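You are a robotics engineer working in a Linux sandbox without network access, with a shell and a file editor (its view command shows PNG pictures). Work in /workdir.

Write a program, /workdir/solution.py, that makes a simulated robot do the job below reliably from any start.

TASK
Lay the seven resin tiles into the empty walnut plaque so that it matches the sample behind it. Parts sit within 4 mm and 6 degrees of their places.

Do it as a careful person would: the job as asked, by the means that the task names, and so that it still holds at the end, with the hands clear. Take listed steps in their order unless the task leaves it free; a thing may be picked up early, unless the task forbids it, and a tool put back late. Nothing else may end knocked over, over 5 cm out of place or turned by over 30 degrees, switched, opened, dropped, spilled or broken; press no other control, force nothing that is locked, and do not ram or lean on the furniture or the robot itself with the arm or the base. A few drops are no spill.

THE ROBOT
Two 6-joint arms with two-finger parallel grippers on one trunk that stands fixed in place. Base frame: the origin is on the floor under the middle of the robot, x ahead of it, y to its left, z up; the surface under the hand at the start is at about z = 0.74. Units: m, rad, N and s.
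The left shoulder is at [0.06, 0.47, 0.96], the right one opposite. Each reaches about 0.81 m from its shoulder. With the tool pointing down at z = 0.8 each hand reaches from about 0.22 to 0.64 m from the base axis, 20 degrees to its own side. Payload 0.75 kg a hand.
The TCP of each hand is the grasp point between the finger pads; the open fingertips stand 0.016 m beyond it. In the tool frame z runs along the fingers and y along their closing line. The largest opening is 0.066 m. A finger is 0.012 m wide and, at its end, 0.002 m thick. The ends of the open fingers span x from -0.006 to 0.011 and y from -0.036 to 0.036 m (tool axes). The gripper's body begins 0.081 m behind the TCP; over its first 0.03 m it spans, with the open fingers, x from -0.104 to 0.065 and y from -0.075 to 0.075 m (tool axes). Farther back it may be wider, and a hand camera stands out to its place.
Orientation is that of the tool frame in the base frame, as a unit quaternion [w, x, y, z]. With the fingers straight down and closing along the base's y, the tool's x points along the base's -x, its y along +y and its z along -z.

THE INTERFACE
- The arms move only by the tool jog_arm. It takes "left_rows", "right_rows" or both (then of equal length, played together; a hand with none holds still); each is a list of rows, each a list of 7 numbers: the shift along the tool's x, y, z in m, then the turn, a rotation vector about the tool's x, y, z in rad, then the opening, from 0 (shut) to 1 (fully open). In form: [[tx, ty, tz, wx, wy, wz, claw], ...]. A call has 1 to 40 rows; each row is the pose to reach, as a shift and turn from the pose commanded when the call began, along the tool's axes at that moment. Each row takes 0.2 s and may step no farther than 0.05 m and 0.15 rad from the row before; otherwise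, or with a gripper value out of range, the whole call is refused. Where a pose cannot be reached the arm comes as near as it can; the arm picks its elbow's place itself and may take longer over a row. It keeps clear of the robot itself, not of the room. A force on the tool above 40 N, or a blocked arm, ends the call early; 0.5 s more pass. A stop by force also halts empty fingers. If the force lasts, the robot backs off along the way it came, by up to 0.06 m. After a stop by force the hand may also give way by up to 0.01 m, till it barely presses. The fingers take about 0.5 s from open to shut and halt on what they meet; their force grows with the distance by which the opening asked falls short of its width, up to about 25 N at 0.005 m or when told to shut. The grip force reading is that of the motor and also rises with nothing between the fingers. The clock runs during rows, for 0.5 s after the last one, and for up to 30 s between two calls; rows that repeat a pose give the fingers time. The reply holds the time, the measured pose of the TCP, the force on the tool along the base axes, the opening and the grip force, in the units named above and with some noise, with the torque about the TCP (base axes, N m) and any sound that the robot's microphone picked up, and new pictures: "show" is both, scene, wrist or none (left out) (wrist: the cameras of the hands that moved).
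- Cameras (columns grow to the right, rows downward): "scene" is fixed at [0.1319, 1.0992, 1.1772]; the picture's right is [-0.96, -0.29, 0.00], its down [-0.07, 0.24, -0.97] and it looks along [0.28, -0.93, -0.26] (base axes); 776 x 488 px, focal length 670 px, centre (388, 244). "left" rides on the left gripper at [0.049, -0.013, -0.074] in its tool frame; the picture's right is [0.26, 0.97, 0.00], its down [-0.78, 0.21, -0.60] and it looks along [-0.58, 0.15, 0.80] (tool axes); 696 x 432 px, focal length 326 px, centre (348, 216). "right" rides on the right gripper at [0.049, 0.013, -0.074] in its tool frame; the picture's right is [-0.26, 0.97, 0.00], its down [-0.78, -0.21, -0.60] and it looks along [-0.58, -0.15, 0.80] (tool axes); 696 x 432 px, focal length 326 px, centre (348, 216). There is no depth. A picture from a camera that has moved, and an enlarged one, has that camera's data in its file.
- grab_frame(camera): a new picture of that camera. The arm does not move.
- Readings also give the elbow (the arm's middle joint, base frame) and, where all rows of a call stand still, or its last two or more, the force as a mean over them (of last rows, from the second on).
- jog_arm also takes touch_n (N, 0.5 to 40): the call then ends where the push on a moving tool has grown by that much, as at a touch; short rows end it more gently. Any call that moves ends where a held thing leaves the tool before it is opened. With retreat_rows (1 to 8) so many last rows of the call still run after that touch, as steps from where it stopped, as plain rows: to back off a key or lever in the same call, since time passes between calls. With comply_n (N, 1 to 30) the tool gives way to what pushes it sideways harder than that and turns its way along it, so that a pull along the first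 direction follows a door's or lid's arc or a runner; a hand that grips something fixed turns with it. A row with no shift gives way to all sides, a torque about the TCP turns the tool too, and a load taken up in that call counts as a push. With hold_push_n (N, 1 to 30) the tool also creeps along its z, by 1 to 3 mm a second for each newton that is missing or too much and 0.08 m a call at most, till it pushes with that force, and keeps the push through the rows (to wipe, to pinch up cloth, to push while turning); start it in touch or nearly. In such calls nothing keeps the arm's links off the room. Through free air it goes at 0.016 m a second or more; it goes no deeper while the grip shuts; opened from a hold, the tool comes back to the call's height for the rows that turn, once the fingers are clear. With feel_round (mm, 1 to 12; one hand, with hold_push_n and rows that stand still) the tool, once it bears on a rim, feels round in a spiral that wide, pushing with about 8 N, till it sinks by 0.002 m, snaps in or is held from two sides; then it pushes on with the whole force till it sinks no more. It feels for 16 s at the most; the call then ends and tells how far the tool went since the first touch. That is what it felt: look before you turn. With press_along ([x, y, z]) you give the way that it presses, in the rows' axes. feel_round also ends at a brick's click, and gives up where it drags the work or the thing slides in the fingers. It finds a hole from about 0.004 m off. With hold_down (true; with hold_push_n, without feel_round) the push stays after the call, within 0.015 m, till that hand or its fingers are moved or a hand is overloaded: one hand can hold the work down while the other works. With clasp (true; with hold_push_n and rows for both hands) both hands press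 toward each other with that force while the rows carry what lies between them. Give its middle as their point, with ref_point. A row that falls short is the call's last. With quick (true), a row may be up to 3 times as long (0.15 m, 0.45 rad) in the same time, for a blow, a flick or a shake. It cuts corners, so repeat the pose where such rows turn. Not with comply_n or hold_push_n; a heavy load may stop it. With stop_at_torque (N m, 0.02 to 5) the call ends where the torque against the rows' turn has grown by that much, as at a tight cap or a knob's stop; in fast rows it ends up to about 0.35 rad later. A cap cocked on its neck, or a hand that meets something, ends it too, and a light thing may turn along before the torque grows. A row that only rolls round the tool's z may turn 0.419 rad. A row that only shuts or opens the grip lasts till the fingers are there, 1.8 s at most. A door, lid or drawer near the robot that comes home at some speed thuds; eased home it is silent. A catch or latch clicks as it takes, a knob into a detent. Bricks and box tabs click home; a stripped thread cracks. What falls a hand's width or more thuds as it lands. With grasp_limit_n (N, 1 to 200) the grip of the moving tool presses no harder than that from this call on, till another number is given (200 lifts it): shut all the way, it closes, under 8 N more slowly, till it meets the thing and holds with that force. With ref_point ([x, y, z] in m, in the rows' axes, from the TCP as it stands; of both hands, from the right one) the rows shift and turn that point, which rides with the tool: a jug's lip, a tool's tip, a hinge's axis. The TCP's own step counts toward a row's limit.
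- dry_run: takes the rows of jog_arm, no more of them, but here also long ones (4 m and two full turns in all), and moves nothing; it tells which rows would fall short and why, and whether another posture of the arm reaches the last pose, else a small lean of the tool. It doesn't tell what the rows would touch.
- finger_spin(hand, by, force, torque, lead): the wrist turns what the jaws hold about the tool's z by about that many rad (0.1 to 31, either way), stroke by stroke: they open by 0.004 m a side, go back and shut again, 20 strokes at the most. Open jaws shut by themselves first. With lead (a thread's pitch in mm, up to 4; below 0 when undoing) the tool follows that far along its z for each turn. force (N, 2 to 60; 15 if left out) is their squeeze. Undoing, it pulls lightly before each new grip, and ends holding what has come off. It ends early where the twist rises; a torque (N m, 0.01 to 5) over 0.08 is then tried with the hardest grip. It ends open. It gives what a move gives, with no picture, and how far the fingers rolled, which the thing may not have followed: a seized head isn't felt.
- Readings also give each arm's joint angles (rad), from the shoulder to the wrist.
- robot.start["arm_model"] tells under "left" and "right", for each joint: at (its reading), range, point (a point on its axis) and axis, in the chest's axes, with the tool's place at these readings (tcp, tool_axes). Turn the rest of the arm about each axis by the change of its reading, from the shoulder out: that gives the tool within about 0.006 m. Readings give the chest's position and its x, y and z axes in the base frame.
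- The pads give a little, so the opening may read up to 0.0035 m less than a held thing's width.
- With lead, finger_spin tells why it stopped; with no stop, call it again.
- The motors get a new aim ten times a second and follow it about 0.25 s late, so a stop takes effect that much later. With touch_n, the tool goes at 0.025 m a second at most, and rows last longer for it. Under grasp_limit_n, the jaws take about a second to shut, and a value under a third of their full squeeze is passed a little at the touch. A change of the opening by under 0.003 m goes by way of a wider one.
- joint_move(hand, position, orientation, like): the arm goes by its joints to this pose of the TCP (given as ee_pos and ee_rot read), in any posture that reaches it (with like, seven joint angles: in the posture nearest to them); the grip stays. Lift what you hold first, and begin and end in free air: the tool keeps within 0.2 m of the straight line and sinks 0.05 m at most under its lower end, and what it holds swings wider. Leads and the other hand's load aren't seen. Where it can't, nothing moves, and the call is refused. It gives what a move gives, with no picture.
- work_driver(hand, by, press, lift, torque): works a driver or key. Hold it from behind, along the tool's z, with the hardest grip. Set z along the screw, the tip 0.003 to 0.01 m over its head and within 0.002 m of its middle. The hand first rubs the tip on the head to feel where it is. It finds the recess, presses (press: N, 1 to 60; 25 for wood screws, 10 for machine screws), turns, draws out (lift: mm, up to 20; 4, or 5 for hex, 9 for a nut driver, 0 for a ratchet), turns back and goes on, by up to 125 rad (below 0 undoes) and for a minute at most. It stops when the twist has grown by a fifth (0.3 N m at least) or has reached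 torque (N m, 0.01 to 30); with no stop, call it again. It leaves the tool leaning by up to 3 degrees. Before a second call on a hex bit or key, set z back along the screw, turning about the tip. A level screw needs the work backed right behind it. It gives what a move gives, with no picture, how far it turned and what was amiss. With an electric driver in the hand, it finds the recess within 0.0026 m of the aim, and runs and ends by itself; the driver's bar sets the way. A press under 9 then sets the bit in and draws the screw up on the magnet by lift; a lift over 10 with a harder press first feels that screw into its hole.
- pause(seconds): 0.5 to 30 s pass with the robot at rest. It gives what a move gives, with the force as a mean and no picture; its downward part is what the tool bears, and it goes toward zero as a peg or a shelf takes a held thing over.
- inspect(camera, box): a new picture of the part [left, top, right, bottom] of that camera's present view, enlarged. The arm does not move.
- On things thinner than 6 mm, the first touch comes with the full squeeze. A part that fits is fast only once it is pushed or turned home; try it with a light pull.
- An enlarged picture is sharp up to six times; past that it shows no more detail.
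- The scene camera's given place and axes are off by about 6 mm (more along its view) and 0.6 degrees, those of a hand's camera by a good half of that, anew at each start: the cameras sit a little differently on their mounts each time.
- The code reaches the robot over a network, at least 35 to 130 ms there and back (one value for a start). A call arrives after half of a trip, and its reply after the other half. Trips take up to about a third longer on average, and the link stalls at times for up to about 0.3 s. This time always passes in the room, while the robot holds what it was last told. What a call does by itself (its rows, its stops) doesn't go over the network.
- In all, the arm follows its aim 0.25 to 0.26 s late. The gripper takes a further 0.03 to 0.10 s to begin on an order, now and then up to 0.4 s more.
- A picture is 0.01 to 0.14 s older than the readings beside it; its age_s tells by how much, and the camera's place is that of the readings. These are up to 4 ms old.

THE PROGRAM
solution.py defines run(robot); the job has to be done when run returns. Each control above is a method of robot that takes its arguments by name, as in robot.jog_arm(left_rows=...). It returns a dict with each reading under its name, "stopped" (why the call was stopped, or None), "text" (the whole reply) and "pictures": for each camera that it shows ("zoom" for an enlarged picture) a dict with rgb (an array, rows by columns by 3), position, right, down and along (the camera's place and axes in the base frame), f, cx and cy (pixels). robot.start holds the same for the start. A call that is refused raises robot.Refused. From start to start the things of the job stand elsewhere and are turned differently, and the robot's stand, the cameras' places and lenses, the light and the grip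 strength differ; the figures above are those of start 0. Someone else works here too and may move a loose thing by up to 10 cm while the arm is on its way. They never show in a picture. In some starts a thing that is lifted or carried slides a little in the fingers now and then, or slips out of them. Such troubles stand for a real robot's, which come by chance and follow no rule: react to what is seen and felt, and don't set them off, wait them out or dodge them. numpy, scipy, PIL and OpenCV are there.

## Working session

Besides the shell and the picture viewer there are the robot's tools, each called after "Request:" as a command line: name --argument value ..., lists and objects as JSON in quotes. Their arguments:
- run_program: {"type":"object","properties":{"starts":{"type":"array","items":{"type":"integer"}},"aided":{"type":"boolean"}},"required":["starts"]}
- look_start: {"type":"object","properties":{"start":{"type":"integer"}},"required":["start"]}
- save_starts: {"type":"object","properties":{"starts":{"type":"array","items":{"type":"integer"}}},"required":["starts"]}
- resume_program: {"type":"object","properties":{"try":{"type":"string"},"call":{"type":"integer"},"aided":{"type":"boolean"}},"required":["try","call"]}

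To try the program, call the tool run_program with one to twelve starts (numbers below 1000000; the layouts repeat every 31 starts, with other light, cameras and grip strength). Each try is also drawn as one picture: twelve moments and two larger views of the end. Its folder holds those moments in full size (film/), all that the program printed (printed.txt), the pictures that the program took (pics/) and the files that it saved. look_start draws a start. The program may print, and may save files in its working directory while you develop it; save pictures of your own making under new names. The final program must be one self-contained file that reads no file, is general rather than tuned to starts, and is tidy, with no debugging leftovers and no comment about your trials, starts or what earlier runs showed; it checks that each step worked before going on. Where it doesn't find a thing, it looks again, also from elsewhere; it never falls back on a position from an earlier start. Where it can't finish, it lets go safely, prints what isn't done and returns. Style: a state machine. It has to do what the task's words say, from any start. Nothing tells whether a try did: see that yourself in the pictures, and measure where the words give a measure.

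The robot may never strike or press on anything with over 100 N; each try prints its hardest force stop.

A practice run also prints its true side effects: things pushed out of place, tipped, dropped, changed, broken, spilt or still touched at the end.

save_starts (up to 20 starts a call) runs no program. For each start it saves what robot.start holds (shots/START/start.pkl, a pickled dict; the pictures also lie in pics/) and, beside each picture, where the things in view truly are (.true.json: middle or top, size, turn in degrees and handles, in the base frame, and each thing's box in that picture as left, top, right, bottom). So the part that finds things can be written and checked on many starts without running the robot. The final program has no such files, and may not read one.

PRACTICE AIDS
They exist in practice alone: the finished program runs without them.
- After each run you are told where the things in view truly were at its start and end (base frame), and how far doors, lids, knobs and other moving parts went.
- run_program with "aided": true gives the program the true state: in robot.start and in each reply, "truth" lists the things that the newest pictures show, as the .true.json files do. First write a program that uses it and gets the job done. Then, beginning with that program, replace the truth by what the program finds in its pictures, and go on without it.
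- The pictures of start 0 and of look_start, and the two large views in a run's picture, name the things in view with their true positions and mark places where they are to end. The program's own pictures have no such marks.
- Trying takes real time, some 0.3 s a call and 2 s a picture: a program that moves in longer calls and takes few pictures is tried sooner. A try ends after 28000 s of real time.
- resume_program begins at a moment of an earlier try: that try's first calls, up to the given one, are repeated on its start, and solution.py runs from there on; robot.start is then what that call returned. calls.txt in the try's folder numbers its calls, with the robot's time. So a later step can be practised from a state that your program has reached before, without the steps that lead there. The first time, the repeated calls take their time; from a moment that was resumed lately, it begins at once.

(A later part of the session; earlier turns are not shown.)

```bash
cd /workdir; cat src/p3_arm.py src/p4_plan.py
```

```text
# ---------------------------------------------------------------- the arms

JOINT_AXES = np.eye(3)[[2, 1, 1, 2, 1, 2]]
LINKS = np.array([(0, 0, 0), (0.05955, 0, 0.3), (0, 0, 0.3), (0, 0, 0), (0, 0, 0), (0, 0, 0.1998)])
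JOINT_LOW = np.array([-3.0, -1.75, 0.1, -1.5, 0.2, -3.0])
JOINT_HIGH = np.array([3.0, 1.21, 3.05, 1.5, 2.17, 3.0])
REACH = 0.601                   # shoulder to wrist
EASY_REACH = 0.56               # farther out, the joints' friction reads as a large force
MASSES = ((1, 0.8, (0.02, 0, 0.2)), (2, 0.75, (0, 0, 0.19)), (5, 0.9, (-0.005, 0, 0.09)))   # link, kg, centre
DROOP = np.array([0, 2.8, 2.0, 14, 8, 0]) * 1e-3            # rad that a joint gives per N m of weight
STICTION = np.array([4.5, 14.5, 9, 2, 2, 5.5]) * 1e-3       # rad by which a joint trails its command
TIPS = frame((3 * MM, 0, 16 * MM))                          # the middle between the fingertips, from the TCP
FULL_GAP = 66 * MM


class Interrupted(Exception):
    """The robot ended a move early."""


def pointing(position, heading, lean):
    """A fingertip pose: the camera's side faces `heading`, and the hand leans back from it by `lean`."""
    return flat(*position, heading + np.pi) @ frame(turn=(0, np.pi + lean, 0))


def heading_of(tips):
    return np.arctan2(tips[0, 1], -tips[1, 1])


class Arm:
    """One arm: its kinematics, the errors of its readings, and moves that allow for droop and friction."""

    # Joint offsets, bending under load, the stand's pose, the hand's pose.
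    ERROR_SPREAD = np.array([15, 15, 15, 40, 30, 35, 0, 0.7, 1.5, 5, 5, 0,
                             3, 3, 3, 4, 4, 3, 0.6, 0.6, 0.6, 4, 4, 4]) * 1e-3

    def __init__(self, robot, side):
        self.robot, self.side = robot, side
        self.sign = 1 if side == "left" else -1
        self.shoulder = np.array([0.06, 0.47 * self.sign, 0.96])
        self.errors = np.zeros(len(self.ERROR_SPREAD))
        self.doubt = np.diag(self.ERROR_SPREAD ** 2)
        self.bias, self.stiction = np.zeros(6), STICTION.copy()
        self.opening = FULL_GAP
        self.grey = np.zeros(3)
        self.read(robot.start)
        self.command = self.tcp
        picture = robot.start["pictures"][side]
        axes = Rotation.from_matrix(np.transpose([picture["right"], picture["down"], picture["along"]]))
        self.mount = inverse(self.tcp @ TIPS) @ frame(picture["position"], axes.as_rotvec())

    def links(self, joints):
        """The frame of each link, and the TCP's."""
        poses, pose = [], frame(self.shoulder)
        for axis, angle, link in zip(JOINT_AXES, joints, LINKS):
            poses.append(pose @ frame(turn=axis * angle))
            pose = shifted(poses[-1], poses[-1][:3, :3] @ link)
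        return np.array(poses), pose

    def jacobian(self, joints, point):
        poses = self.links(joints)[0]
        axes = np.einsum("jab,jb->ja", poses[:, :3, :3], JOINT_AXES)
        return np.c_[np.cross(axes, point - poses[:, :3, 3]), axes].T

    def loads(self, joints):
        """The torque that the arm's weight puts on each joint."""
        poses = self.links(joints)[0]
        return sum(-9.81 * mass * self.jacobian(joints, moved(poses[link], centre))[2] * (np.arange(6) <= link)
                   for link, mass, centre in MASSES)

    def solve(self, tcp):
        """Joint angles for TCP poses, drawn in to what the arm reaches, and the reach that they ask for."""
        wrist = tcp[..., :3, 3] - tcp[..., :3, :3] @ LINKS[5] - self.shoulder
        upper, fore, crook = np.linalg.norm(LINKS[1]), LINKS[2, 2], np.arctan2(LINKS[1, 0], LINKS[1, 2])
        reach = np.linalg.norm(wrist, axis=-1)
        span = np.minimum(reach, REACH)
        bend = np.arccos((span ** 2 - upper ** 2 - fore ** 2) / (2 * upper * fore))
        waist = np.arctan2(wrist[..., 1], wrist[..., 0])
        lift = np.arccos(wrist[..., 2] / span) - np.arctan2(fore * np.sin(bend), upper + fore * np.cos(bend))
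        undo = Rotation.from_euler("ZY", np.c_[waist.ravel(), (lift + bend).ravel()]).inv()
        rest = undo.as_matrix().reshape(*waist.shape, 3, 3) @ tcp[..., :3, :3]
        return np.stack([waist, lift - crook, bend + crook, np.arctan2(rest[..., 1, 2], rest[..., 0, 2]),
                         tilt_of(rest), np.arctan2(rest[..., 2, 1], -rest[..., 2, 0])], -1), reach

    def tips_at(self, joints):
        """Where the fingertips truly are at these joint readings."""
        offset, bending, stand, hand = self.errors.reshape(4, 6)
        return nudge(stand) @ self.links(joints + offset + bending * self.loads(joints))[1] @ TIPS @ nudge(hand)

    def nominal(self, tips):
        """The TCP's pose, as seen from the arm's own stand, for a pose of the fingertips."""
        stand, hand = self.errors.reshape(4, 6)[2:]
        return inverse(nudge(stand)) @ tips @ inverse(TIPS @ nudge(hand))

    def joints_for(self, tips):
        """The joint readings at which the fingertips truly have this pose."""
        offset, bending = self.errors.reshape(4, 6)[:2]
        joints = self.solve(self.nominal(tips))[0]
        return joints - offset - bending * self.loads(joints)

    def vantage(self, point, turn=0.0, lean=15 * DEG, distance=0.27):
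        """A pose from which the camera sees a point between the open fingers; `turn` is from straight outward."""
        way = point - self.shoulder
        heading = np.arctan2(way[1], way[0]) + np.pi + self.sign * turn
        sight = self.mount[:3, 3] + distance * np.array([-0.66, 0.12 * self.sign, 0.74])
        for lean in np.linspace(lean, -20 * DEG if np.cos(turn) > 0 else 45 * DEG, 8):
            pose = pointing(point, heading, lean) @ frame(-sight)
            if self.solve(self.nominal(pose))[1] < REACH - 10 * MM:
                break
        return pose

    def view(self, points=None):
        """What the hand's camera sees now; with points, the part around them, enlarged."""
        if self.picture is None:
            self.send([self.command], look=True)
        view = View(self.picture, self.tips @ self.mount, self.grey)
        if points is not None:
            pixels = np.clip(view.project(points), 0, view.free.shape[::-1]).astype(int)
            if np.ptp(pixels, axis=0).min() > 40:
                reply = self.robot.inspect(camera=self.side, box=np.r_[pixels.min(0), pixels.max(0)].tolist())
                view = View(reply["pictures"]["zoom"], view.pose, self.grey)
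        view.mask_fingers(self.tips, self.gap)
        return view

    def find_fingers(self):
        """Over the bare table: measure where the camera sits from the fingertips, and its colour cast."""
        self.grey = np.median(self.view().rgb[100:240, 300:400], (0, 1))
        match = fit([View(self.picture, self.mount)], finger_shape(self.gap), np.eye(4), spread(4, 4, 0.3, 0.3),
                    starts=300)
        if match.support > 0.85:
            self.mount = inverse(match.pose) @ self.mount
        return match.support > 0.85

    def anchor(self, plaque):
        """Begin a calibration that takes the plaque's pose as exact, and the stand's as that much less certain."""
        self.doubt = np.diag(self.ERROR_SPREAD ** 2)
        self.loosen(plaque, spread(15, 0, 0, 3))

    def loosen(self, plaque, covariance):
        """Allow for the plaque having moved by about that much."""
        self.doubt[12:18, 12:18] += carried_over(plaque, covariance)

    def calibrate(self, view, plaque, others=(), match=None):
        """Update the errors, and the view's pose, from how the plaque shows (a Kalman filter's step)."""
        turns = self.jacobian(self.joints, np.zeros(3))
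        effect = np.c_[turns, turns * self.loads(self.joints), np.eye(6), adjoint(self.tips)]
        effect = -adjoint(inverse(plaque)) @ effect
        self.doubt += np.diag((0.01 * self.ERROR_SPREAD) ** 2)
        expected = effect @ self.doubt @ effect.T + spread(0.25, 0.25, 0.12, 0.1)
        match = match or fit([view], PLAQUE, plaque, 2 * expected, others, starts=100)
        if match.support < 0.65 or match.pieces < (12 if np.trace(expected[:3, :3]) < (2 * MM) ** 2 else 50):
            return False
        gain = self.doubt @ effect.T @ inverse(expected)
        self.errors += gain @ as_vector(inverse(plaque) @ match.pose)
        self.doubt -= gain @ (expected - inverse(inverse(expected) + match.information / 2)) @ gain.T
        view.pose = self.tips @ self.mount
        return True

    @property
    def tips(self):
        return self.tips_at(self.joints)

    def read(self, reply):
        """Take in a reply; the TCP's reading refines the coarser joint angles."""
        self.gap = reply[f"{self.side}_finger_gap"]
        self.picture = reply.get("pictures", {}).get(self.side)
        turn = Rotation.from_quat(np.roll(reply[f"{self.side}_ee_rot"], -1)).as_rotvec()
        self.tcp = frame(reply[f"{self.side}_ee_pos"], turn)
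        joints = np.delete(reply[f"{self.side}_joint angles"], 2) * np.where(JOINT_AXES[:, 2], -self.sign, 1)
        tcp = self.links(joints)[1]
        weights = np.array([3, 3, 3, 0.7, 0.7, 0.7])
        miss = np.r_[self.tcp[:3, 3] - tcp[:3, 3], as_vector(self.tcp @ inverse(tcp))[3:]] * weights
        slope = self.jacobian(joints, tcp[:3, 3]) * weights[:, None]
        self.joints = joints + np.linalg.solve(slope.T @ slope + np.eye(6), slope.T @ miss)

    def reset(self, tips):
        """Go to a pose by the joints, which also makes the robot's commanded pose known."""
        tcp = tips @ inverse(TIPS)
        joints = self.solve(tcp)[0]
        self.command = self.links(joints)[1]
        self.bias[:] = 0
        self.read(self.robot.joint_move(
            hand=self.side, position=self.command[:3, 3].tolist(),
            orientation=np.roll(Rotation.from_matrix(self.command[:3, :3]).as_quat(), 1).tolist(),
            like=np.insert(joints * np.where(JOINT_AXES[:, 2], -self.sign, 1), 2, 0).tolist()))

    def line(self, start, end, step):
        """Poses along a line, turning about the vertical the way that the wrist allows, and never at full stretch."""
        change = self.joints_for(end) - self.joints_for(start)
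        swing = heading_of(end) - heading_of(start)
        swing += 2 * np.pi * np.round((change[0] - change[5] - swing) / (2 * np.pi))
        rest = as_vector(inverse(start) @ flat(0, 0, 0, -swing) @ end)[3:]
        way = end[:3, 3] - start[:3, 3]
        count = int(max(np.linalg.norm(way) / step, np.hypot(swing, np.linalg.norm(rest)) / 0.11)) + 1
        parts = np.linspace(0, 1, count + 1)
        poses = np.array([flat(0, 0, 0, part * swing) @ start @ frame(turn=part * rest) for part in parts])
        poses[:, :3, 3] = start[:3, 3] + np.outer(parts, way)
        joints, reach = self.solve(self.nominal(poses))
        excess = np.maximum(reach - np.maximum(np.linspace(reach[0], reach[-1], count + 1), EASY_REACH), 0)
        poses[:, :2, 3] -= excess[:, None] * np.c_[np.cos(joints[:, 0]), np.sin(joints[:, 0])]
        return poses[1:]

    def move(self, *goals, step=30 * MM, look=False, free=True):
        """Take the fingertips through these poses, leading each joint by what droop and friction cost it.

        What a move through free air misses by is allowed for in the next ones.
        """
        poses = [pose for a, b in zip((self.tips, *goals), goals) for pose in self.line(a, b, step)]
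        path = np.array([self.joints] + [self.joints_for(pose) for pose in poses])
        ways = np.clip(np.diff(path, axis=0) / 5e-4, -1, 1)
        easing = path[-1] + np.outer((0.3, 0.08, 0, 0), path[-2] - path[-1])
        aims = [joints - self.bias - DROOP * self.loads(joints) + self.stiction * way
                for joints, way in zip([*path[:-1], *easing], [ways[0], *ways, *[ways[-1]] * 3])]
        aims = [self.solve(self.links(np.clip(aim, JOINT_LOW, JOINT_HIGH))[1])[0] for aim in aims]
        self.send([self.links(aim)[1] for aim in aims], look)
        if free:
            miss = np.clip(self.joints - path[-1], -0.01, 0.01)
            self.bias = np.clip(self.bias + 0.55 * miss, -0.025, 0.025)
            self.stiction = np.clip(self.stiction - 0.2 * miss * ways[-1], 0.5 * STICTION, 1.5 * STICTION)

    def settle(self, goal, across=0.6 * MM, up=1.2 * MM, tries=5):
        """Repeat a move till the readings agree with it."""
        for _ in range(tries):
            miss = self.tips[:3, 3] - goal[:3, 3]
            if np.hypot(*miss[:2]) < across and abs(miss[2]) < up and angle_between(goal, self.tips) < 20 * across:
                return True
            self.move(goal, step=10 * MM)
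        return False

    def relax(self):
        """Stop pressing on anything, without moving."""
        self.send([self.links(self.joints - self.bias - DROOP * self.loads(self.joints))[1]], False)

    def grip(self, opening, look=False):
        self.opening = np.clip(opening, 0, FULL_GAP)
        self.send([self.command] * 2, look)

    def send(self, commands, look):
        """Play TCP poses as rows, with no step too long for a row."""
        queue, last = [], self.command
        for command in commands:
            change = as_vector(inverse(last) @ command)
            count = int(max(np.linalg.norm(change[:3]) / 0.048, np.linalg.norm(change[3:]) / 0.125)) + 1
            queue += [last @ nudge(change * part / count) for part in range(1, count + 1)]
            last = command
        while queue:
            batch, queue = queue[:16], queue[16:]
            rows = [[*as_vector(inverse(self.command) @ pose).tolist(), float(self.opening / FULL_GAP)]
                    for pose in batch]
            reply = self.robot.jog_arm(**{f"{self.side}_rows": rows}, show="wrist" if look and not queue else "none")
            self.command = batch[-1]
            self.read(reply)
            if reply["stopped"] or "out of reach" in reply["text"]:
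                self.command = self.tcp
                raise Interrupted(reply["stopped"] or "out of reach")


# ---------------------------------------------------------------- tiles, grips and routes

GRIP_HEIGHT = 11 * MM
LEANS = np.r_[-48:39:6, 39] * DEG
# Points on the back of a shut finger, and the hand's outermost corners, in the fingertips' frame.
FINGER_BACK = np.array([(x + flare * length, 2 + 0.44 * length, -length) for length in (0, 4, 8, 12, 16, 22, 30)
                        for x, flare in ((-5, -0.36), (0, 0), (5, 0.2))]) * MM
HAND_CORNERS = np.array([(x, side * y, z) for side in (-1, 1) for x, y, z in (
    (15, 65, -50), (-25, 65, -50), (62, 75, -97), (62, 25, -97), (-40, 75, -97), (-107, 25, -115),
    (45, 45, -240))]) * MM
BODY_FRONT, BODY_TOP = 0.225, 0.86      # the hands keep out of this room over the robot's stand
SEARCH_GRID = grid(np.arange(0.2, 0.8, 4 * MM), np.arange(-0.75, 0.75, 4 * MM), BOARD_Z + 8 * MM)
OUTLINE_GRID = grid(*[np.linspace(-0.8, 0.8, 30)] * 2, 0)[..., :2]


@dataclass
class Grip:
    pose: np.ndarray            # the fingertips in the tile's frame
    width: float
    cost: float
    stance: np.ndarray = None   # to right a tile: how it is set on an edge, so that it sinks down face up
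    skew: float = 0.0           # to reach a far tile: how far the fingers are from square with the block

    @property
    def slack(self):
        """What the skew adds to the width."""
        return self.width * (1 / np.cos(self.skew) - 1) + 14 * MM * abs(np.tan(self.skew))


def pinches(polygon, aside=0.0):
    """Ways to pinch a rounded polygon: one finger flat on a side, the other on the side or corner across from it.

    Each is the point between the fingers, a heading along the side, the width, and how poor the hold is.
    The point is near the polygon's middle, or that far `aside` from it.
    """
    outline = ring(polygon, 0, 0.5 * MM, 0)[:, 0, :2]
    for start, end, normal in zip(polygon[2::3], np.roll(polygon, -1, 0)[2::3], normals(polygon)[2::3]):
        along = unit(end - start)
        places, depths = (outline - start) @ along, (start - outline) @ normal

        def width(place, half):
            return depths[abs(places - place) < half].max()

        def fault(place):
            wedge = max((width(spot, 5.5 * MM) - width(spot, 3.5 * MM)) / (2 * MM)
                        for spot in place + np.array([-2, 2]) * MM)
            skew = abs(width(place + 4 * MM, MM) - width(place - 4 * MM, MM)) / (8 * MM)
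            overhang = max(6 * MM - min(place, np.linalg.norm(end - start) - place), 0)
            return ((3 * wedge) ** 4 + 0.2 * skew + ((place - places.mean() - aside) / (15 * MM)) ** 2
                    + overhang / (8 * MM) + max(width(place, 5 * MM) - 48 * MM, 0) / (8 * MM))

        first, last = max(2 * MM, places.min() + 4 * MM), min(np.linalg.norm(end - start) - MM, places.max() - 4 * MM)
        place = min(np.arange(first, last, 0.5 * MM), key=fault)
        span = width(place, 5 * MM)
        for way in (along, -along) if span < FULL_GAP - 8 * MM else ():
            yield start + place * along - span / 2 * normal, np.arctan2(way[1], way[0]), span, fault(place)


def strain(lean):
    """What a lean of the hand costs; toward the camera's side it spoils the view."""
    return (lean / (50 * DEG if lean > 0 else 20 * DEG)) ** 2


class Tile:
    def __init__(self, name):
        middle, foot, block, self.shape = tile_geometry(name)
        self.name, self.hue, self.saturation = name, *PATTERN[name][2:]
        self.corners = at_height(foot, 0)
        self.hull = np.vstack([self.corners, at_height(foot, FOOT_HEIGHT), at_height(block, TILE_HEIGHT)])
        self.sides = unit(np.roll(self.corners, -1, 0) - self.corners)
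        self.look_alikes = [flat(0, 0, 0, yaw * DEG) for yaw in ((0, 120, 240) if len(foot) == 3 else (0,))]
        self.overturned = [self.tipped(side, tilt * DEG) for side in self.sides for tilt in (85, 122)]
        self.overturned.append(self.tipped(self.sides[0], np.pi))
        self.grips = [Grip(pointing((*point, GRIP_HEIGHT), heading, lean), width, fault + strain(lean))
                      for point, heading, width, fault in pinches(block) for lean in LEANS]
        self.righting_grips = [*self.foot_grips(foot), *self.face_grips()]
        self.far_grips = [grip for grip in self.skew_grips(block) if grip.width + grip.slack < FULL_GAP - 6 * MM]
        self.place = flat(*middle, SEAT_Z - RIM_Z)  # in the plaque's frame
        self.outward = np.r_[np.clip(middle / (28 * MM), -1, 1), 0]
        self.pose = None                            # where it was last seen
        self.lost = True
        self.suspicion = 0                          # that it is overturned: 1 after a fall, more as grips then fail
        self.seated = False                         # flat on the pocket's floor
        self.attempts = self.nudges = self.vain_searches = 0

    def tipped(self, axis, tilt):
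        """The pose in which the tile, turned about a level axis, stands with its middle over the origin."""
        pose = frame(turn=tilt * axis) @ frame((0, 0, -TILE_HEIGHT / 2))
        return raised(pose, -moved(pose, self.hull)[:, 2].min())

    def righting_grip(self, pose, width, cost, axis, tilt):
        """A grip with its stance: tilted about that axis, as low as the hand can go."""
        stance = self.tipped(axis, tilt)
        spare = max(15.5 * MM - moved(stance @ pose, HAND_CORNERS)[:, 2].min(), MM)
        return Grip(pose, width, cost + 4 * tilt + spare / (8 * MM), raised(stance, spare))

    def foot_grips(self, foot):
        """For a tile that lies upside down: across the foot. Only a hand that leans far over can then tip it."""
        for (point, heading, width, fault), (lean, tilt) in itertools.product(
                pinches(rounded(foot, MM)), ((54, 60), (42, 66), (0, 180), (-24, 180))):
            pose = backed_off(pointing((*point, FOOT_HEIGHT / 2), heading, np.pi + lean * DEG), -5 * MM)
            yield self.righting_grip(pose, width, fault, pose[:3, 1], tilt * DEG)

    def face_grips(self):
        """For a tile that lies on a side: one finger on the top face, the other on the underside."""
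        for side, way, lean in itertools.product(self.sides, (0, np.pi), LEANS[::2]):
            upended = self.tipped(side, np.pi / 2)
            point = moved(upended, (0, 0, TILE_HEIGHT / 2)) + (0, 0, 2 * MM)
            pose = inverse(upended) @ pointing(point, np.arctan2(side[1], side[0]) + way, lean)
            yield self.righting_grip(pose, TILE_HEIGHT, strain(lean), side, 58 * DEG)

    def skew_grips(self, block):
        """For a tile at the end of the arm's reach: leaning far over, askew, and off the block's middle."""
        holds = [hold for aside, worst in ((0, 1), (-14 * MM, 0.4), (14 * MM, 0.4))
                 for hold in pinches(block, aside) if hold[3] < worst]
        for (point, heading, width, fault), skew, lean in itertools.product(holds, np.r_[-30:31:10] * DEG, LEANS[:3]):
            yield Grip(pointing((*point, GRIP_HEIGHT), heading + skew, lean), width,
                       fault + strain(lean) + (skew / (20 * DEG)) ** 2, skew=skew)

    def hue_error(self, chroma):
        return abs(np.angle(chroma / np.exp(1j * self.hue * DEG)))

    def likeness(self, view, points):
        """How much the picture looks like this tile at these points, from 0 to 1."""
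        pixels = view.project(points)
        chroma = view.chroma(pixels)
        if self.hue is None:
            return np.clip((0.2 - abs(chroma)) / 0.1, 0, 1) * (view.colours(pixels).mean(-1) / 255) ** 2
        return ((self.hue_error(chroma) < 18 * DEG) & (abs(chroma) > self.saturation)).astype(float)

    def credit(self, views, match, others):
        """A match's merit, less the share of foreign colours within its outline.

        An overturned tile shows few edges, so there the colour has to change across the outline as well.
        """
        foreign = area = unchanged = outline = 1
        for view in views:
            corners = view.project(moved(match.pose, self.hull))
            pixels = corners.mean(0) + np.ptp(corners, axis=0).max() * OUTLINE_GRID
            depth = view.meet(pixels, self.shape, match.pose)[0]
            inside = depth < np.inf
            seen = view.sees(view.pose[:3, 3] + view.rays(pixels) * np.where(inside, depth, 0.01)[..., None], others)
            chroma, level = view.chroma(pixels), np.log(view.colours(pixels).mean(-1) + 8)
            odd = abs(chroma) > 0.25
            if self.hue is not None:
                odd &= self.hue_error(chroma) > 30 * DEG
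            foreign += (odd & inside & seen).sum()
            area += (inside & seen).sum()
            seen &= level < np.log(240)
            for a, b in (np.s_[2:], np.s_[:-2]), (np.s_[:, 2:], np.s_[:, :-2]):
                across = (inside[a] != inside[b]) & seen[a] & seen[b]
                unchanged += (across & (abs(chroma[a] - chroma[b]) + abs(level[a] - level[b]) / 2 < 0.2)).sum()
                outline += across.sum()
        return match.merit - (foreign / area + (tilt_of(match.pose) > 60 * DEG) * unchanged / (outline + 10)) / 2

    def spots(self, view, others):
        """Places on the table where the picture looks more like this tile than it does around them."""
        seen = view.sees(SEARCH_GRID, others) & (np.linalg.norm(SEARCH_GRID - view.pose[:3, 3], axis=2) < 0.45)
        layers = np.dstack([self.likeness(view, SEARCH_GRID) * seen, seen])
        near, wide = (cv2.GaussianBlur(layers, None, blur) for blur in (3, 9))
        score = near[..., 0] - near[..., 1] * wide[..., 0] / (wide[..., 1] + 1e-6)
        peaks = (score == cv2.dilate(score, np.ones((13, 13)))) & (score > 0.06)
        return SEARCH_GRID[peaks][np.argsort(-score[peaks])[:3]]

    def distrust(self, tried, amount=1.0):
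        """Make a grip that went wrong, and the others on that side, less attractive."""
        for grip in self.grips + self.righting_grips + self.far_grips:
            grip.cost += amount / 2 * (int(grip.width == tried.width) + (grip is tried))

    def gaps(self, poses, other):
        """How far the foot would keep from that of another tile, at each of these poses."""
        def beyond(tile, points):
            sides = tile.shape.solids[0][:-2]
            return (points @ sides[:, :3].T - sides[:, 3]).min(-2).max(-1)
        return np.maximum(beyond(other, moved(inverse(other.pose) @ poses, self.corners)),
                          beyond(self, moved(inverse(poses) @ other.pose, other.corners)))

    def overlaps(self, pose, tiles):
        return any(self.gaps(pose, other) < -12 * MM for other in tiles)


@dataclass
class Leg:
    """One pick and one put."""
    cost: float
    arm: Arm
    grip: Grip
    target: np.ndarray
    final: bool = False
    source: np.ndarray = None   # where the tile was picked up
    setbacks: int = 0

    @property
    def righting(self):
        return self.grip.stance is not None


def cheapest(legs):
    return min((leg for leg in legs if leg.cost < np.inf), key=lambda leg: leg.cost, default=None)


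def efforts(arm, grips, poses, obstacles, crowded=slice(None), spare=0.1):
    """What each grip costs on a tile at each pose (infinite if it can't be had), and the joints' angles.

    Only the `crowded` poses are checked against the obstacles. The joints keep `spare` from their limits.
    """
    tips = poses[:, None] @ np.array([grip.pose for grip in grips])
    joints, reach = arm.solve(arm.nominal(tips))
    cost = np.array([grip.cost for grip in grips]) + (np.maximum(reach - REACH + 30 * MM, 0) / (20 * MM)) ** 2
    fine = (reach < REACH - 8 * MM) & ((joints > JOINT_LOW + spare) & (joints < JOINT_HIGH - spare)).all(-1)
    x, _, z = moved(tips, HAND_CORNERS).T
    fine &= (z > np.where(x < BODY_FRONT, BODY_TOP, TABLE_Z + 15 * MM)).all(0).T
    fingers = FINGER_BACK + np.array([(0, (grip.width + grip.slack) / 2 + 3 * MM, 0) for grip in grips])[:, None]
    hand = np.concatenate([fingers, fingers * (1, -1, 1), [HAND_CORNERS] * len(fingers)], 1)
    for shape, pose in obstacles:
        points = moved(inverse(pose) @ tips[crowded], hand)
        for solid in shape.solids:
            cost[crowded] += (np.minimum(outside(solid, points).min(-1) - MM, 0) / (3 * MM)) ** 2
    return np.where(fine & (cost < 25), cost, np.inf), joints


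def best_leg(arms, tile, goal, stops, obstacles, direct):
    """The first leg of the cheapest way to the goal: straight there, or with a new grip at one of the stops."""
    poses = np.array([tile.pose, goal, *stops])
    outward, onward = [], []
    for arm in arms:
        cost, joints = efforts(arm, tile.grips, poses, obstacles, slice(2))
        outward.append(cost + cost[0] + ((joints - joints[0])[..., 5] / np.pi) ** 2 + 3)
        onward.append(cost + cost[1] + ((joints - joints[1])[..., 5] / np.pi) ** 2 + 3)
    rest = np.min(onward, (0, 2))
    rest[:2] = np.inf, 0 if direct else np.inf
    total = np.array(outward) + rest[:, None]
    arm, stop, grip = np.unravel_index(total.argmin(), total.shape)
    return Leg(total.min(), arms[arm], tile.grips[grip], poses[stop], stop == 1) if total.min() < np.inf else None


def righting_leg(arms, tile, stops, obstacles):
    """The cheapest way to tip an overturned tile face up at one of the stops, or to lay it there so that it can be."""
    tipping = [grip for grip in tile.righting_grips if tilt_of(grip.stance) < np.pi / 2]
    legs = []
    for arm, grip in itertools.product(arms, tile.righting_grips):
        cost, before = efforts(arm, [grip], tile.pose[None], obstacles)
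        if cost < np.inf:
            poses = np.array(stops) @ grip.stance
            total, after = efforts(arm, [grip], poses, obstacles)
            total += cost + 0.3 * ((after - before) ** 2).sum(-1)
            if tilt_of(grip.stance) > np.pi / 2:
                total += np.min([efforts(other, tipping, poses, ())[0] for other in arms], (0, 2))[:, None]
            legs.append(Leg(total.min(), arm, grip, poses[total.argmin()]))
    return cheapest(legs)


def fetching_leg(arms, tile, stops, obstacles):
    """The cheapest way to bring a tile from beyond the usual grips' reach to one of the stops."""
    poses = np.array([tile.pose, *stops])
    legs = []
    for arm in arms:
        cost, before = efforts(arm, tile.far_grips, poses[:1], obstacles, spare=0)
        total, after = efforts(arm, tile.far_grips, poses, ())
        total += cost + 0.3 * ((after - before) ** 2).sum(-1)
        total[0] = np.inf
        stop, grip = np.unravel_index(total.argmin(), total.shape)
        legs.append(Leg(total.min(), arm, tile.far_grips[grip], poses[stop]))
    return cheapest(legs)
```

```bash
cd /workdir; sed -n 1,290p src/p5_job.py
```

```text
# ---------------------------------------------------------------- the job

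TRAVEL_Z = RIM_Z + 46 * MM
WALL_GAP = 1.0 * MM             # between a tile at its place and the pocket's wall
PLACE_TOLERANCE = 2.8 * MM, 3.5 * DEG
MOST_ATTEMPTS, MOST_VAIN_SEARCHES = 30, 2       # for each tile
MOST_MISHAPS = 25


class Job:
    """The state machine. Each state is a method that does one step, checks it and returns the next state."""

    def __init__(self, robot):
        self.robot = robot
        self.arms = [Arm(robot, side) for side in ("left", "right")]
        self.tiles = [Tile(name) for name in PATTERN]
        self.arm = self.arms[0]     # the one that is out; the other is parked
        self.plaque = None
        self.tile = self.leg = None
        self.held = None            # the gripped tile's pose in the fingertips' frame
        self.searches = self.mishaps = 0
        self.ready = False

    def run(self):
        state = self.prepare
        while state:
            try:
                state = state()
            except (Interrupted, self.robot.Refused) as reason:
                print(f"A move ended early: {reason}")
                self.mishaps += 1
                state = self.recover if self.mishaps < MOST_MISHAPS + 4 else None
        left = [tile.name for tile in self.tiles if not self.in_place(tile)]
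        print(f"Not in place: {', '.join(left)}." if left else "All seven tiles are in place.")

    # ------------------------------------------------------------ moving and looking

    def park_pose(self, shift=0.0):
        return pointing((0.3, (0.42 + shift) * self.arm.sign, 0.96), np.pi, 25 * DEG)

    def travel(self, goal, look=True):
        z = TRAVEL_Z + (40 * MM if self.leg and self.leg.righting else 0)
        above = [raised(pose, z - pose[2, 3]) for pose in (self.arm.tips, goal) if pose[2, 3] < z]
        self.arm.move(*above, goal, look=look)

    def use(self, arm):
        if arm is not self.arm:
            self.travel(self.park_pose(), look=False)
            self.arm = arm

    def nearest_arm(self, point):
        return min(self.arms, key=lambda arm: np.linalg.norm(point - arm.shoulder) - 0.04 * (arm is self.arm))

    def other_tiles(self, tile=None):
        return [(other.shape, other.pose) for other in self.tiles if other is not tile and not other.lost]

    def surroundings(self, tile):
        return [(PLAQUE, self.plaque), (EASEL, self.plaque), *self.other_tiles(tile)]

    def look(self, points=None):
        """The hand camera's view, with the arm calibrated anew if the plaque shows."""
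        view = self.arm.view(points)
        if self.held is not None:
            self.tile.pose = self.arm.tips @ self.held
        self.arm.calibrate(view, self.plaque, self.other_tiles())
        return view

    def look_at(self, point, *vantage):
        self.travel(self.arm.vantage(point, *vantage))
        return self.look()

    def within(self, outline, points):
        """How far points lie inside an outline that is given in the plaque's frame."""
        return -outside(prism(outline, -1, 1), moved(inverse(self.plaque), points))

    def ground(self, points):
        inside = [self.within(outline, points) > 0 for outline in (POCKET, PLAQUE_OUTLINE, BOARD)]
        return np.select(inside, (SEAT_Z, RIM_Z, BOARD_Z), TABLE_Z)

    def clearance(self, tile, pose):
        """The height of the tile's lowest corner over the ground."""
        corners, inner = (moved(pose, part * tile.hull) for part in (1, 0.85))
        return (corners[:, 2] - self.ground(inner)).min()

    def sightings(self, view, tile, rests, others):
        """Rough matches of a tile that could lie anywhere in the view, even on top of those that are laid."""
        for spot, rest in itertools.product(tile.spots(view, [(EASEL, self.plaque)]), rests):
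            ground, play = self.ground(spot), carried_over(inverse(rest), spread(6, 3, 1, 10))
            play += spread(4, 4, 6, 0) * (tilt_of(rest) > 0)
            for z in (ground, SEAT_Z + TILE_HEIGHT) if ground > BOARD_Z else (ground,):
                x, y = view.slid(flat(*spot), z + moved(rest, tile.hull)[:, 2].max() / 2)[:2, 3]
                for yaw in np.arange(0, 360, 24) * DEG:
                    yield fit([view], tile.shape, flat(x, y, z, yaw) @ rest, play, others)

    def locate(self, view, tile):
        """Match a tile where it was last seen, or else anywhere in the view; after a fall, any side may be up."""
        others = self.surroundings(tile)

        def depth_doubt(pose):
            return (7 + 9 * np.sin(tilt_of(pose)) ** 2) * MM

        def credit(match):
            afloat = self.clearance(tile, match.pose) / depth_doubt(match.pose)
            over_plaque = self.within(PLAQUE_OUTLINE, match.pose[:3, 3]) > 0
            oddities = ((0.02, over_plaque), (0.05, tilt_of(match.pose) > 2 * DEG),
                        (0.2, afloat < -1), (0.1, afloat > 1 and not over_plaque),
                        (0.08, not tile.lost and angle_between(tile.pose, match.pose) > 60 * DEG))
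            return tile.credit([view], match, others) - sum(cost for cost, applies in oddities if applies)

        def best_of(guesses):
            guesses = [levelled(pose, pose[2, 3]) if tilt_of(pose) < 4 * DEG else pose for pose in guesses]
            return max((refit([view], tile.shape, guess, spread(4, 3, 0.4, 4), spread(5, 6, 9, 8), others, credit)
                        for guess in guesses), key=credit, default=Match(np.eye(4)))

        def challenge(best, rests, margin, least):
            bar = max(credit(best) + margin, least)
            sightings = sorted(self.sightings(view, tile, rests, others), key=credit) if bar < 0.85 else []
            anew = best_of([match.pose for match in sightings[-6:]])
            return anew if credit(anew) > bar else best

        best = best_of([] if tile.pose is None else [tile.pose @ turn for turn in tile.look_alikes])
        if credit(best) < 0.68 or tile.suspicion >= 2:
            best = challenge(best, [np.eye(4)], 0.02, 0.49)
        if tile.suspicion:
            best = challenge(best, tile.overturned, 0.12 / tile.suspicion ** 2, 0.58)
        if credit(best) < (0.53 if tile.lost else 0.49):
            return None
        # One picture tells depth poorly, so a tile that is about on the ground is taken to be on it.
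        clearance = self.clearance(tile, best.pose)
        if abs(clearance) < depth_doubt(best.pose):
            best.pose = view.slid(best.pose, best.pose[2, 3] - clearance + np.clip(clearance, -MM, MM))
        return best

    def measure(self, views, tile):
        """Match a tile on the plaque in several views at once, and see whether it lies flat on the floor."""
        others = self.surroundings(tile)

        def credit(match):
            return tile.credit(views, match, others)

        def best_of(guesses):
            return max((refit(views, tile.shape, guess @ turn, spread(2, 2, 4, 2.5), spread(4, 5, 8, 6), others)
                        for guess, turn in itertools.product(guesses, tile.look_alikes)), key=credit)

        best = best_of([tile.pose])
        if credit(best) < 0.65:
            poses = [views[0].slid(tile.pose, SEAT_Z + part * TILE_HEIGHT) for part in (0, 0.5, 1)]
            best = best_of([best.pose, *poses, *(levelled(pose, pose[2, 3]) for pose in poses)])
        level = fit(views, tile.shape, levelled(best.pose, SEAT_Z), spread(2, 0.2, 0.1, 2.5), others)
        sunk = moved(best.pose, tile.corners)[:, 2].max() < SEAT_Z + (6 if level.merit > best.merit else 3.3) * MM
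        no_room = (self.within(POCKET, moved(level.pose, tile.corners)).min() < -8 * MM
                   or tile.overlaps(level.pose, self.neighbours(tile)))
        tile.lost = credit(best) < 0.5 or sunk and no_room
        tile.seated = sunk and not tile.lost
        if not tile.lost:
            tile.pose = level.pose if tile.seated else best.pose

    def watch_grip(self, view):
        """Measure how the tile sits in the fingers, where it can slide and pivot; False if it isn't seen there."""
        narrow, wide = (carried_over(inverse(self.held), play) for play in (
            spread((1, 0.3), 0.6, (0.5, 1), 1.5), spread((4, 0.5), 4, (1.5, 8), 6)))
        match = refit([view], self.tile.shape, self.arm.tips @ self.held, narrow, wide)
        if match.merit > 0.45:
            self.tile.pose, self.held = match.pose, inverse(self.arm.tips) @ match.pose
        return match.merit > 0.35

    def has_grip(self):
        return self.arm.gap > self.leg.grip.width - 8 * MM

    def height_over_seat(self):
        return (self.arm.tips @ self.held)[2, 3] - SEAT_Z

    def holding_at(self, pose):
        """The fingertips' pose that gives the held tile this pose; only roughly for one that is gripped askew."""
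        return pose @ (self.leg.grip.pose if self.leg.grip.skew else inverse(self.held))

    # ------------------------------------------------------------ the pattern

    def place_of(self, tile, outward=0.0):
        return self.plaque @ tile.place @ frame(outward * tile.outward)

    def in_place(self, tile):
        if not tile.seated:
            return False
        miss = inverse(self.place_of(tile)) @ tile.pose
        return np.hypot(*miss[:2, 3]) < PLACE_TOLERANCE[0] and abs(yaw_of(miss)) < PLACE_TOLERANCE[1]

    def on_plaque(self, tile):
        return tile.pose is not None and self.within(POCKET, moved(tile.pose, tile.corners)).max() > -5 * MM

    def covered(self, tile):
        """Whether another tile lies on top of this seated one."""
        loose = [other for other in self.tiles if not (other.seated or other.lost)]
        return tile.seated and tile.overlaps(tile.pose, loose)

    def top_down(self, tiles):
        """Those on the plaque first, beginning with the highest."""
        return sorted(tiles, key=lambda tile: -tile.pose[2, 3] if self.on_plaque(tile) else 0)

    def neighbours(self, tile):
        return [other for other in self.tiles if other.seated and other is not tile]

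    def entry(self, tile):
        """The pose near its place where the tile has the most room to go down, and that room."""
        offsets = grid(*[np.linspace(-7, 7, 57) * MM] * 2, 0).reshape(-1, 3)
        poses = shifted(np.array([self.place_of(tile)] * len(offsets)), offsets)
        room = np.min([self.within(POCKET, moved(poses, tile.corners)).min(1),
                       *(tile.gaps(poses, other) for other in self.neighbours(tile))], 0)
        best = np.argmax(np.minimum(room, 4 * MM) - 0.1 * np.linalg.norm(offsets, axis=1))
        return poses[best], room[best]

    def stops(self, tile):
        """Free, level spots where the tile can be put down for a new grip, each with many turns."""
        spots = moved(self.plaque, [(-0.187, y, 0) for y in (-0.14, -0.07, 0, 0.07, 0.14)]
                      + [(-0.06, y, 0) for y in (-0.3, -0.19, 0.19, 0.3)])
        spots = [spot for spot in spots if abs(self.within(BOARD, spot)) > 50 * MM and all(
            np.linalg.norm(pose[:2, 3] - spot[:2]) > 0.095 for _, pose in self.other_tiles(tile))]
        return [flat(*spot[:2], self.ground(spot), yaw) for spot in spots for yaw in np.arange(0, 360, 15) * DEG]

    # ------------------------------------------------------------ states: getting to know the scene

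    def prepare(self):
        """Park both arms, and let each camera find its fingers."""
        for self.arm in self.arms:
            self.arm.reset(self.park_pose())
        for self.arm in self.arms:
            for shift in (0, 0.1, -0.08):
                self.travel(self.park_pose(shift))
                if self.arm.find_fingers():
                    break
            else:
                return self.give_up(f"the {self.arm.side} camera doesn't find its fingers")
        return self.find_plaque

    def find_plaque(self):
        """Find the plaque with each arm, and calibrate the arm on it from several sides."""
        self.plaque = None
        for arm in self.arms[::-1]:
            self.use(arm)
            if not any(self.calibrate_arm(np.array([0.52, y, RIM_Z])) for y in (0, 0.12, -0.12)):
                return self.give_up(f"the {arm.side} camera doesn't find the plaque")
        return self.read_sample

    def calibrate_arm(self, point):
        arm = self.arm
        arm.errors[:] = 0
        self.travel(arm.vantage(point, 0, 15 * DEG, 0.36))
        view = arm.view()
        spots = point + grid(np.linspace(-0.08, 0.08, 5), np.linspace(-0.2, 0.2, 11), 0).reshape(-1, 3)
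        match = max((fit([view], PLAQUE, flat(*spot), spread(14, 8, 2.5, 5), starts=100) for spot in spots),
                    key=lambda match: match.support * match.pieces / (match.pieces + 20))
        plaque = levelled(match.pose, RIM_Z) if self.plaque is None else self.plaque
        arm.anchor(plaque)
        if not arm.calibrate(view, plaque, match=match):
            return False
        agreed = 0
        for turn, lean, distance in ((25, 15, 0.27), (135, 30, 0.2), (-30, -10, 0.27), (-150, 30, 0.2)):
            self.travel(arm.vantage(plaque[:3, 3], turn * DEG, lean * DEG, distance))
            agreed += arm.calibrate(arm.view(), plaque)
        if agreed >= 3:
            self.plaque = plaque
        return agreed >= 3

    def read_sample(self):
        """Check that the sample shows the pattern that the tiles are cut to, and see which way up it is."""
        face = self.plaque @ SAMPLE_FACE
        points = grid(*[np.linspace(-0.11, 0.11, 74)] * 2, 0).reshape(-1, 3)
        for arm, turn in itertools.product(self.arms, (20 * DEG, 0)):
            self.use(arm)
            view = self.look_at(face[:3, 3], turn, -15 * DEG, 0.38)
            seen = points[view.sees(moved(face, points), ())]
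            patches = {tile: seen[tile.likeness(view, moved(face, seen)) > 0.5] for tile in self.tiles if tile.hue}
            pairs = np.array([(complex(*tile.place[:2, 3]), complex(*np.median(patch, 0)[:2]))
                              for tile, patch in patches.items() if len(patch) > 50])
            if len(pairs) < 4:
                continue
            cut, shown = (pairs - pairs.mean(0)).T
            for yaw in (0, np.pi):
                if abs(shown - np.cos(yaw) * cut).max() < 25 * MM:
                    for tile in self.tiles:
                        tile.place = flat(0, 0, 0, yaw) @ tile.place
                    self.ready = True
                    return self.search
        return self.give_up("the sample's pattern isn't recognised")

    def search(self):
        """Look for the lost tiles: first where they were last seen, then all over the table, then from other sides."""
        merits = {tile: 0 for tile in self.tiles if tile.lost and not self.hopeless(tile)}
```

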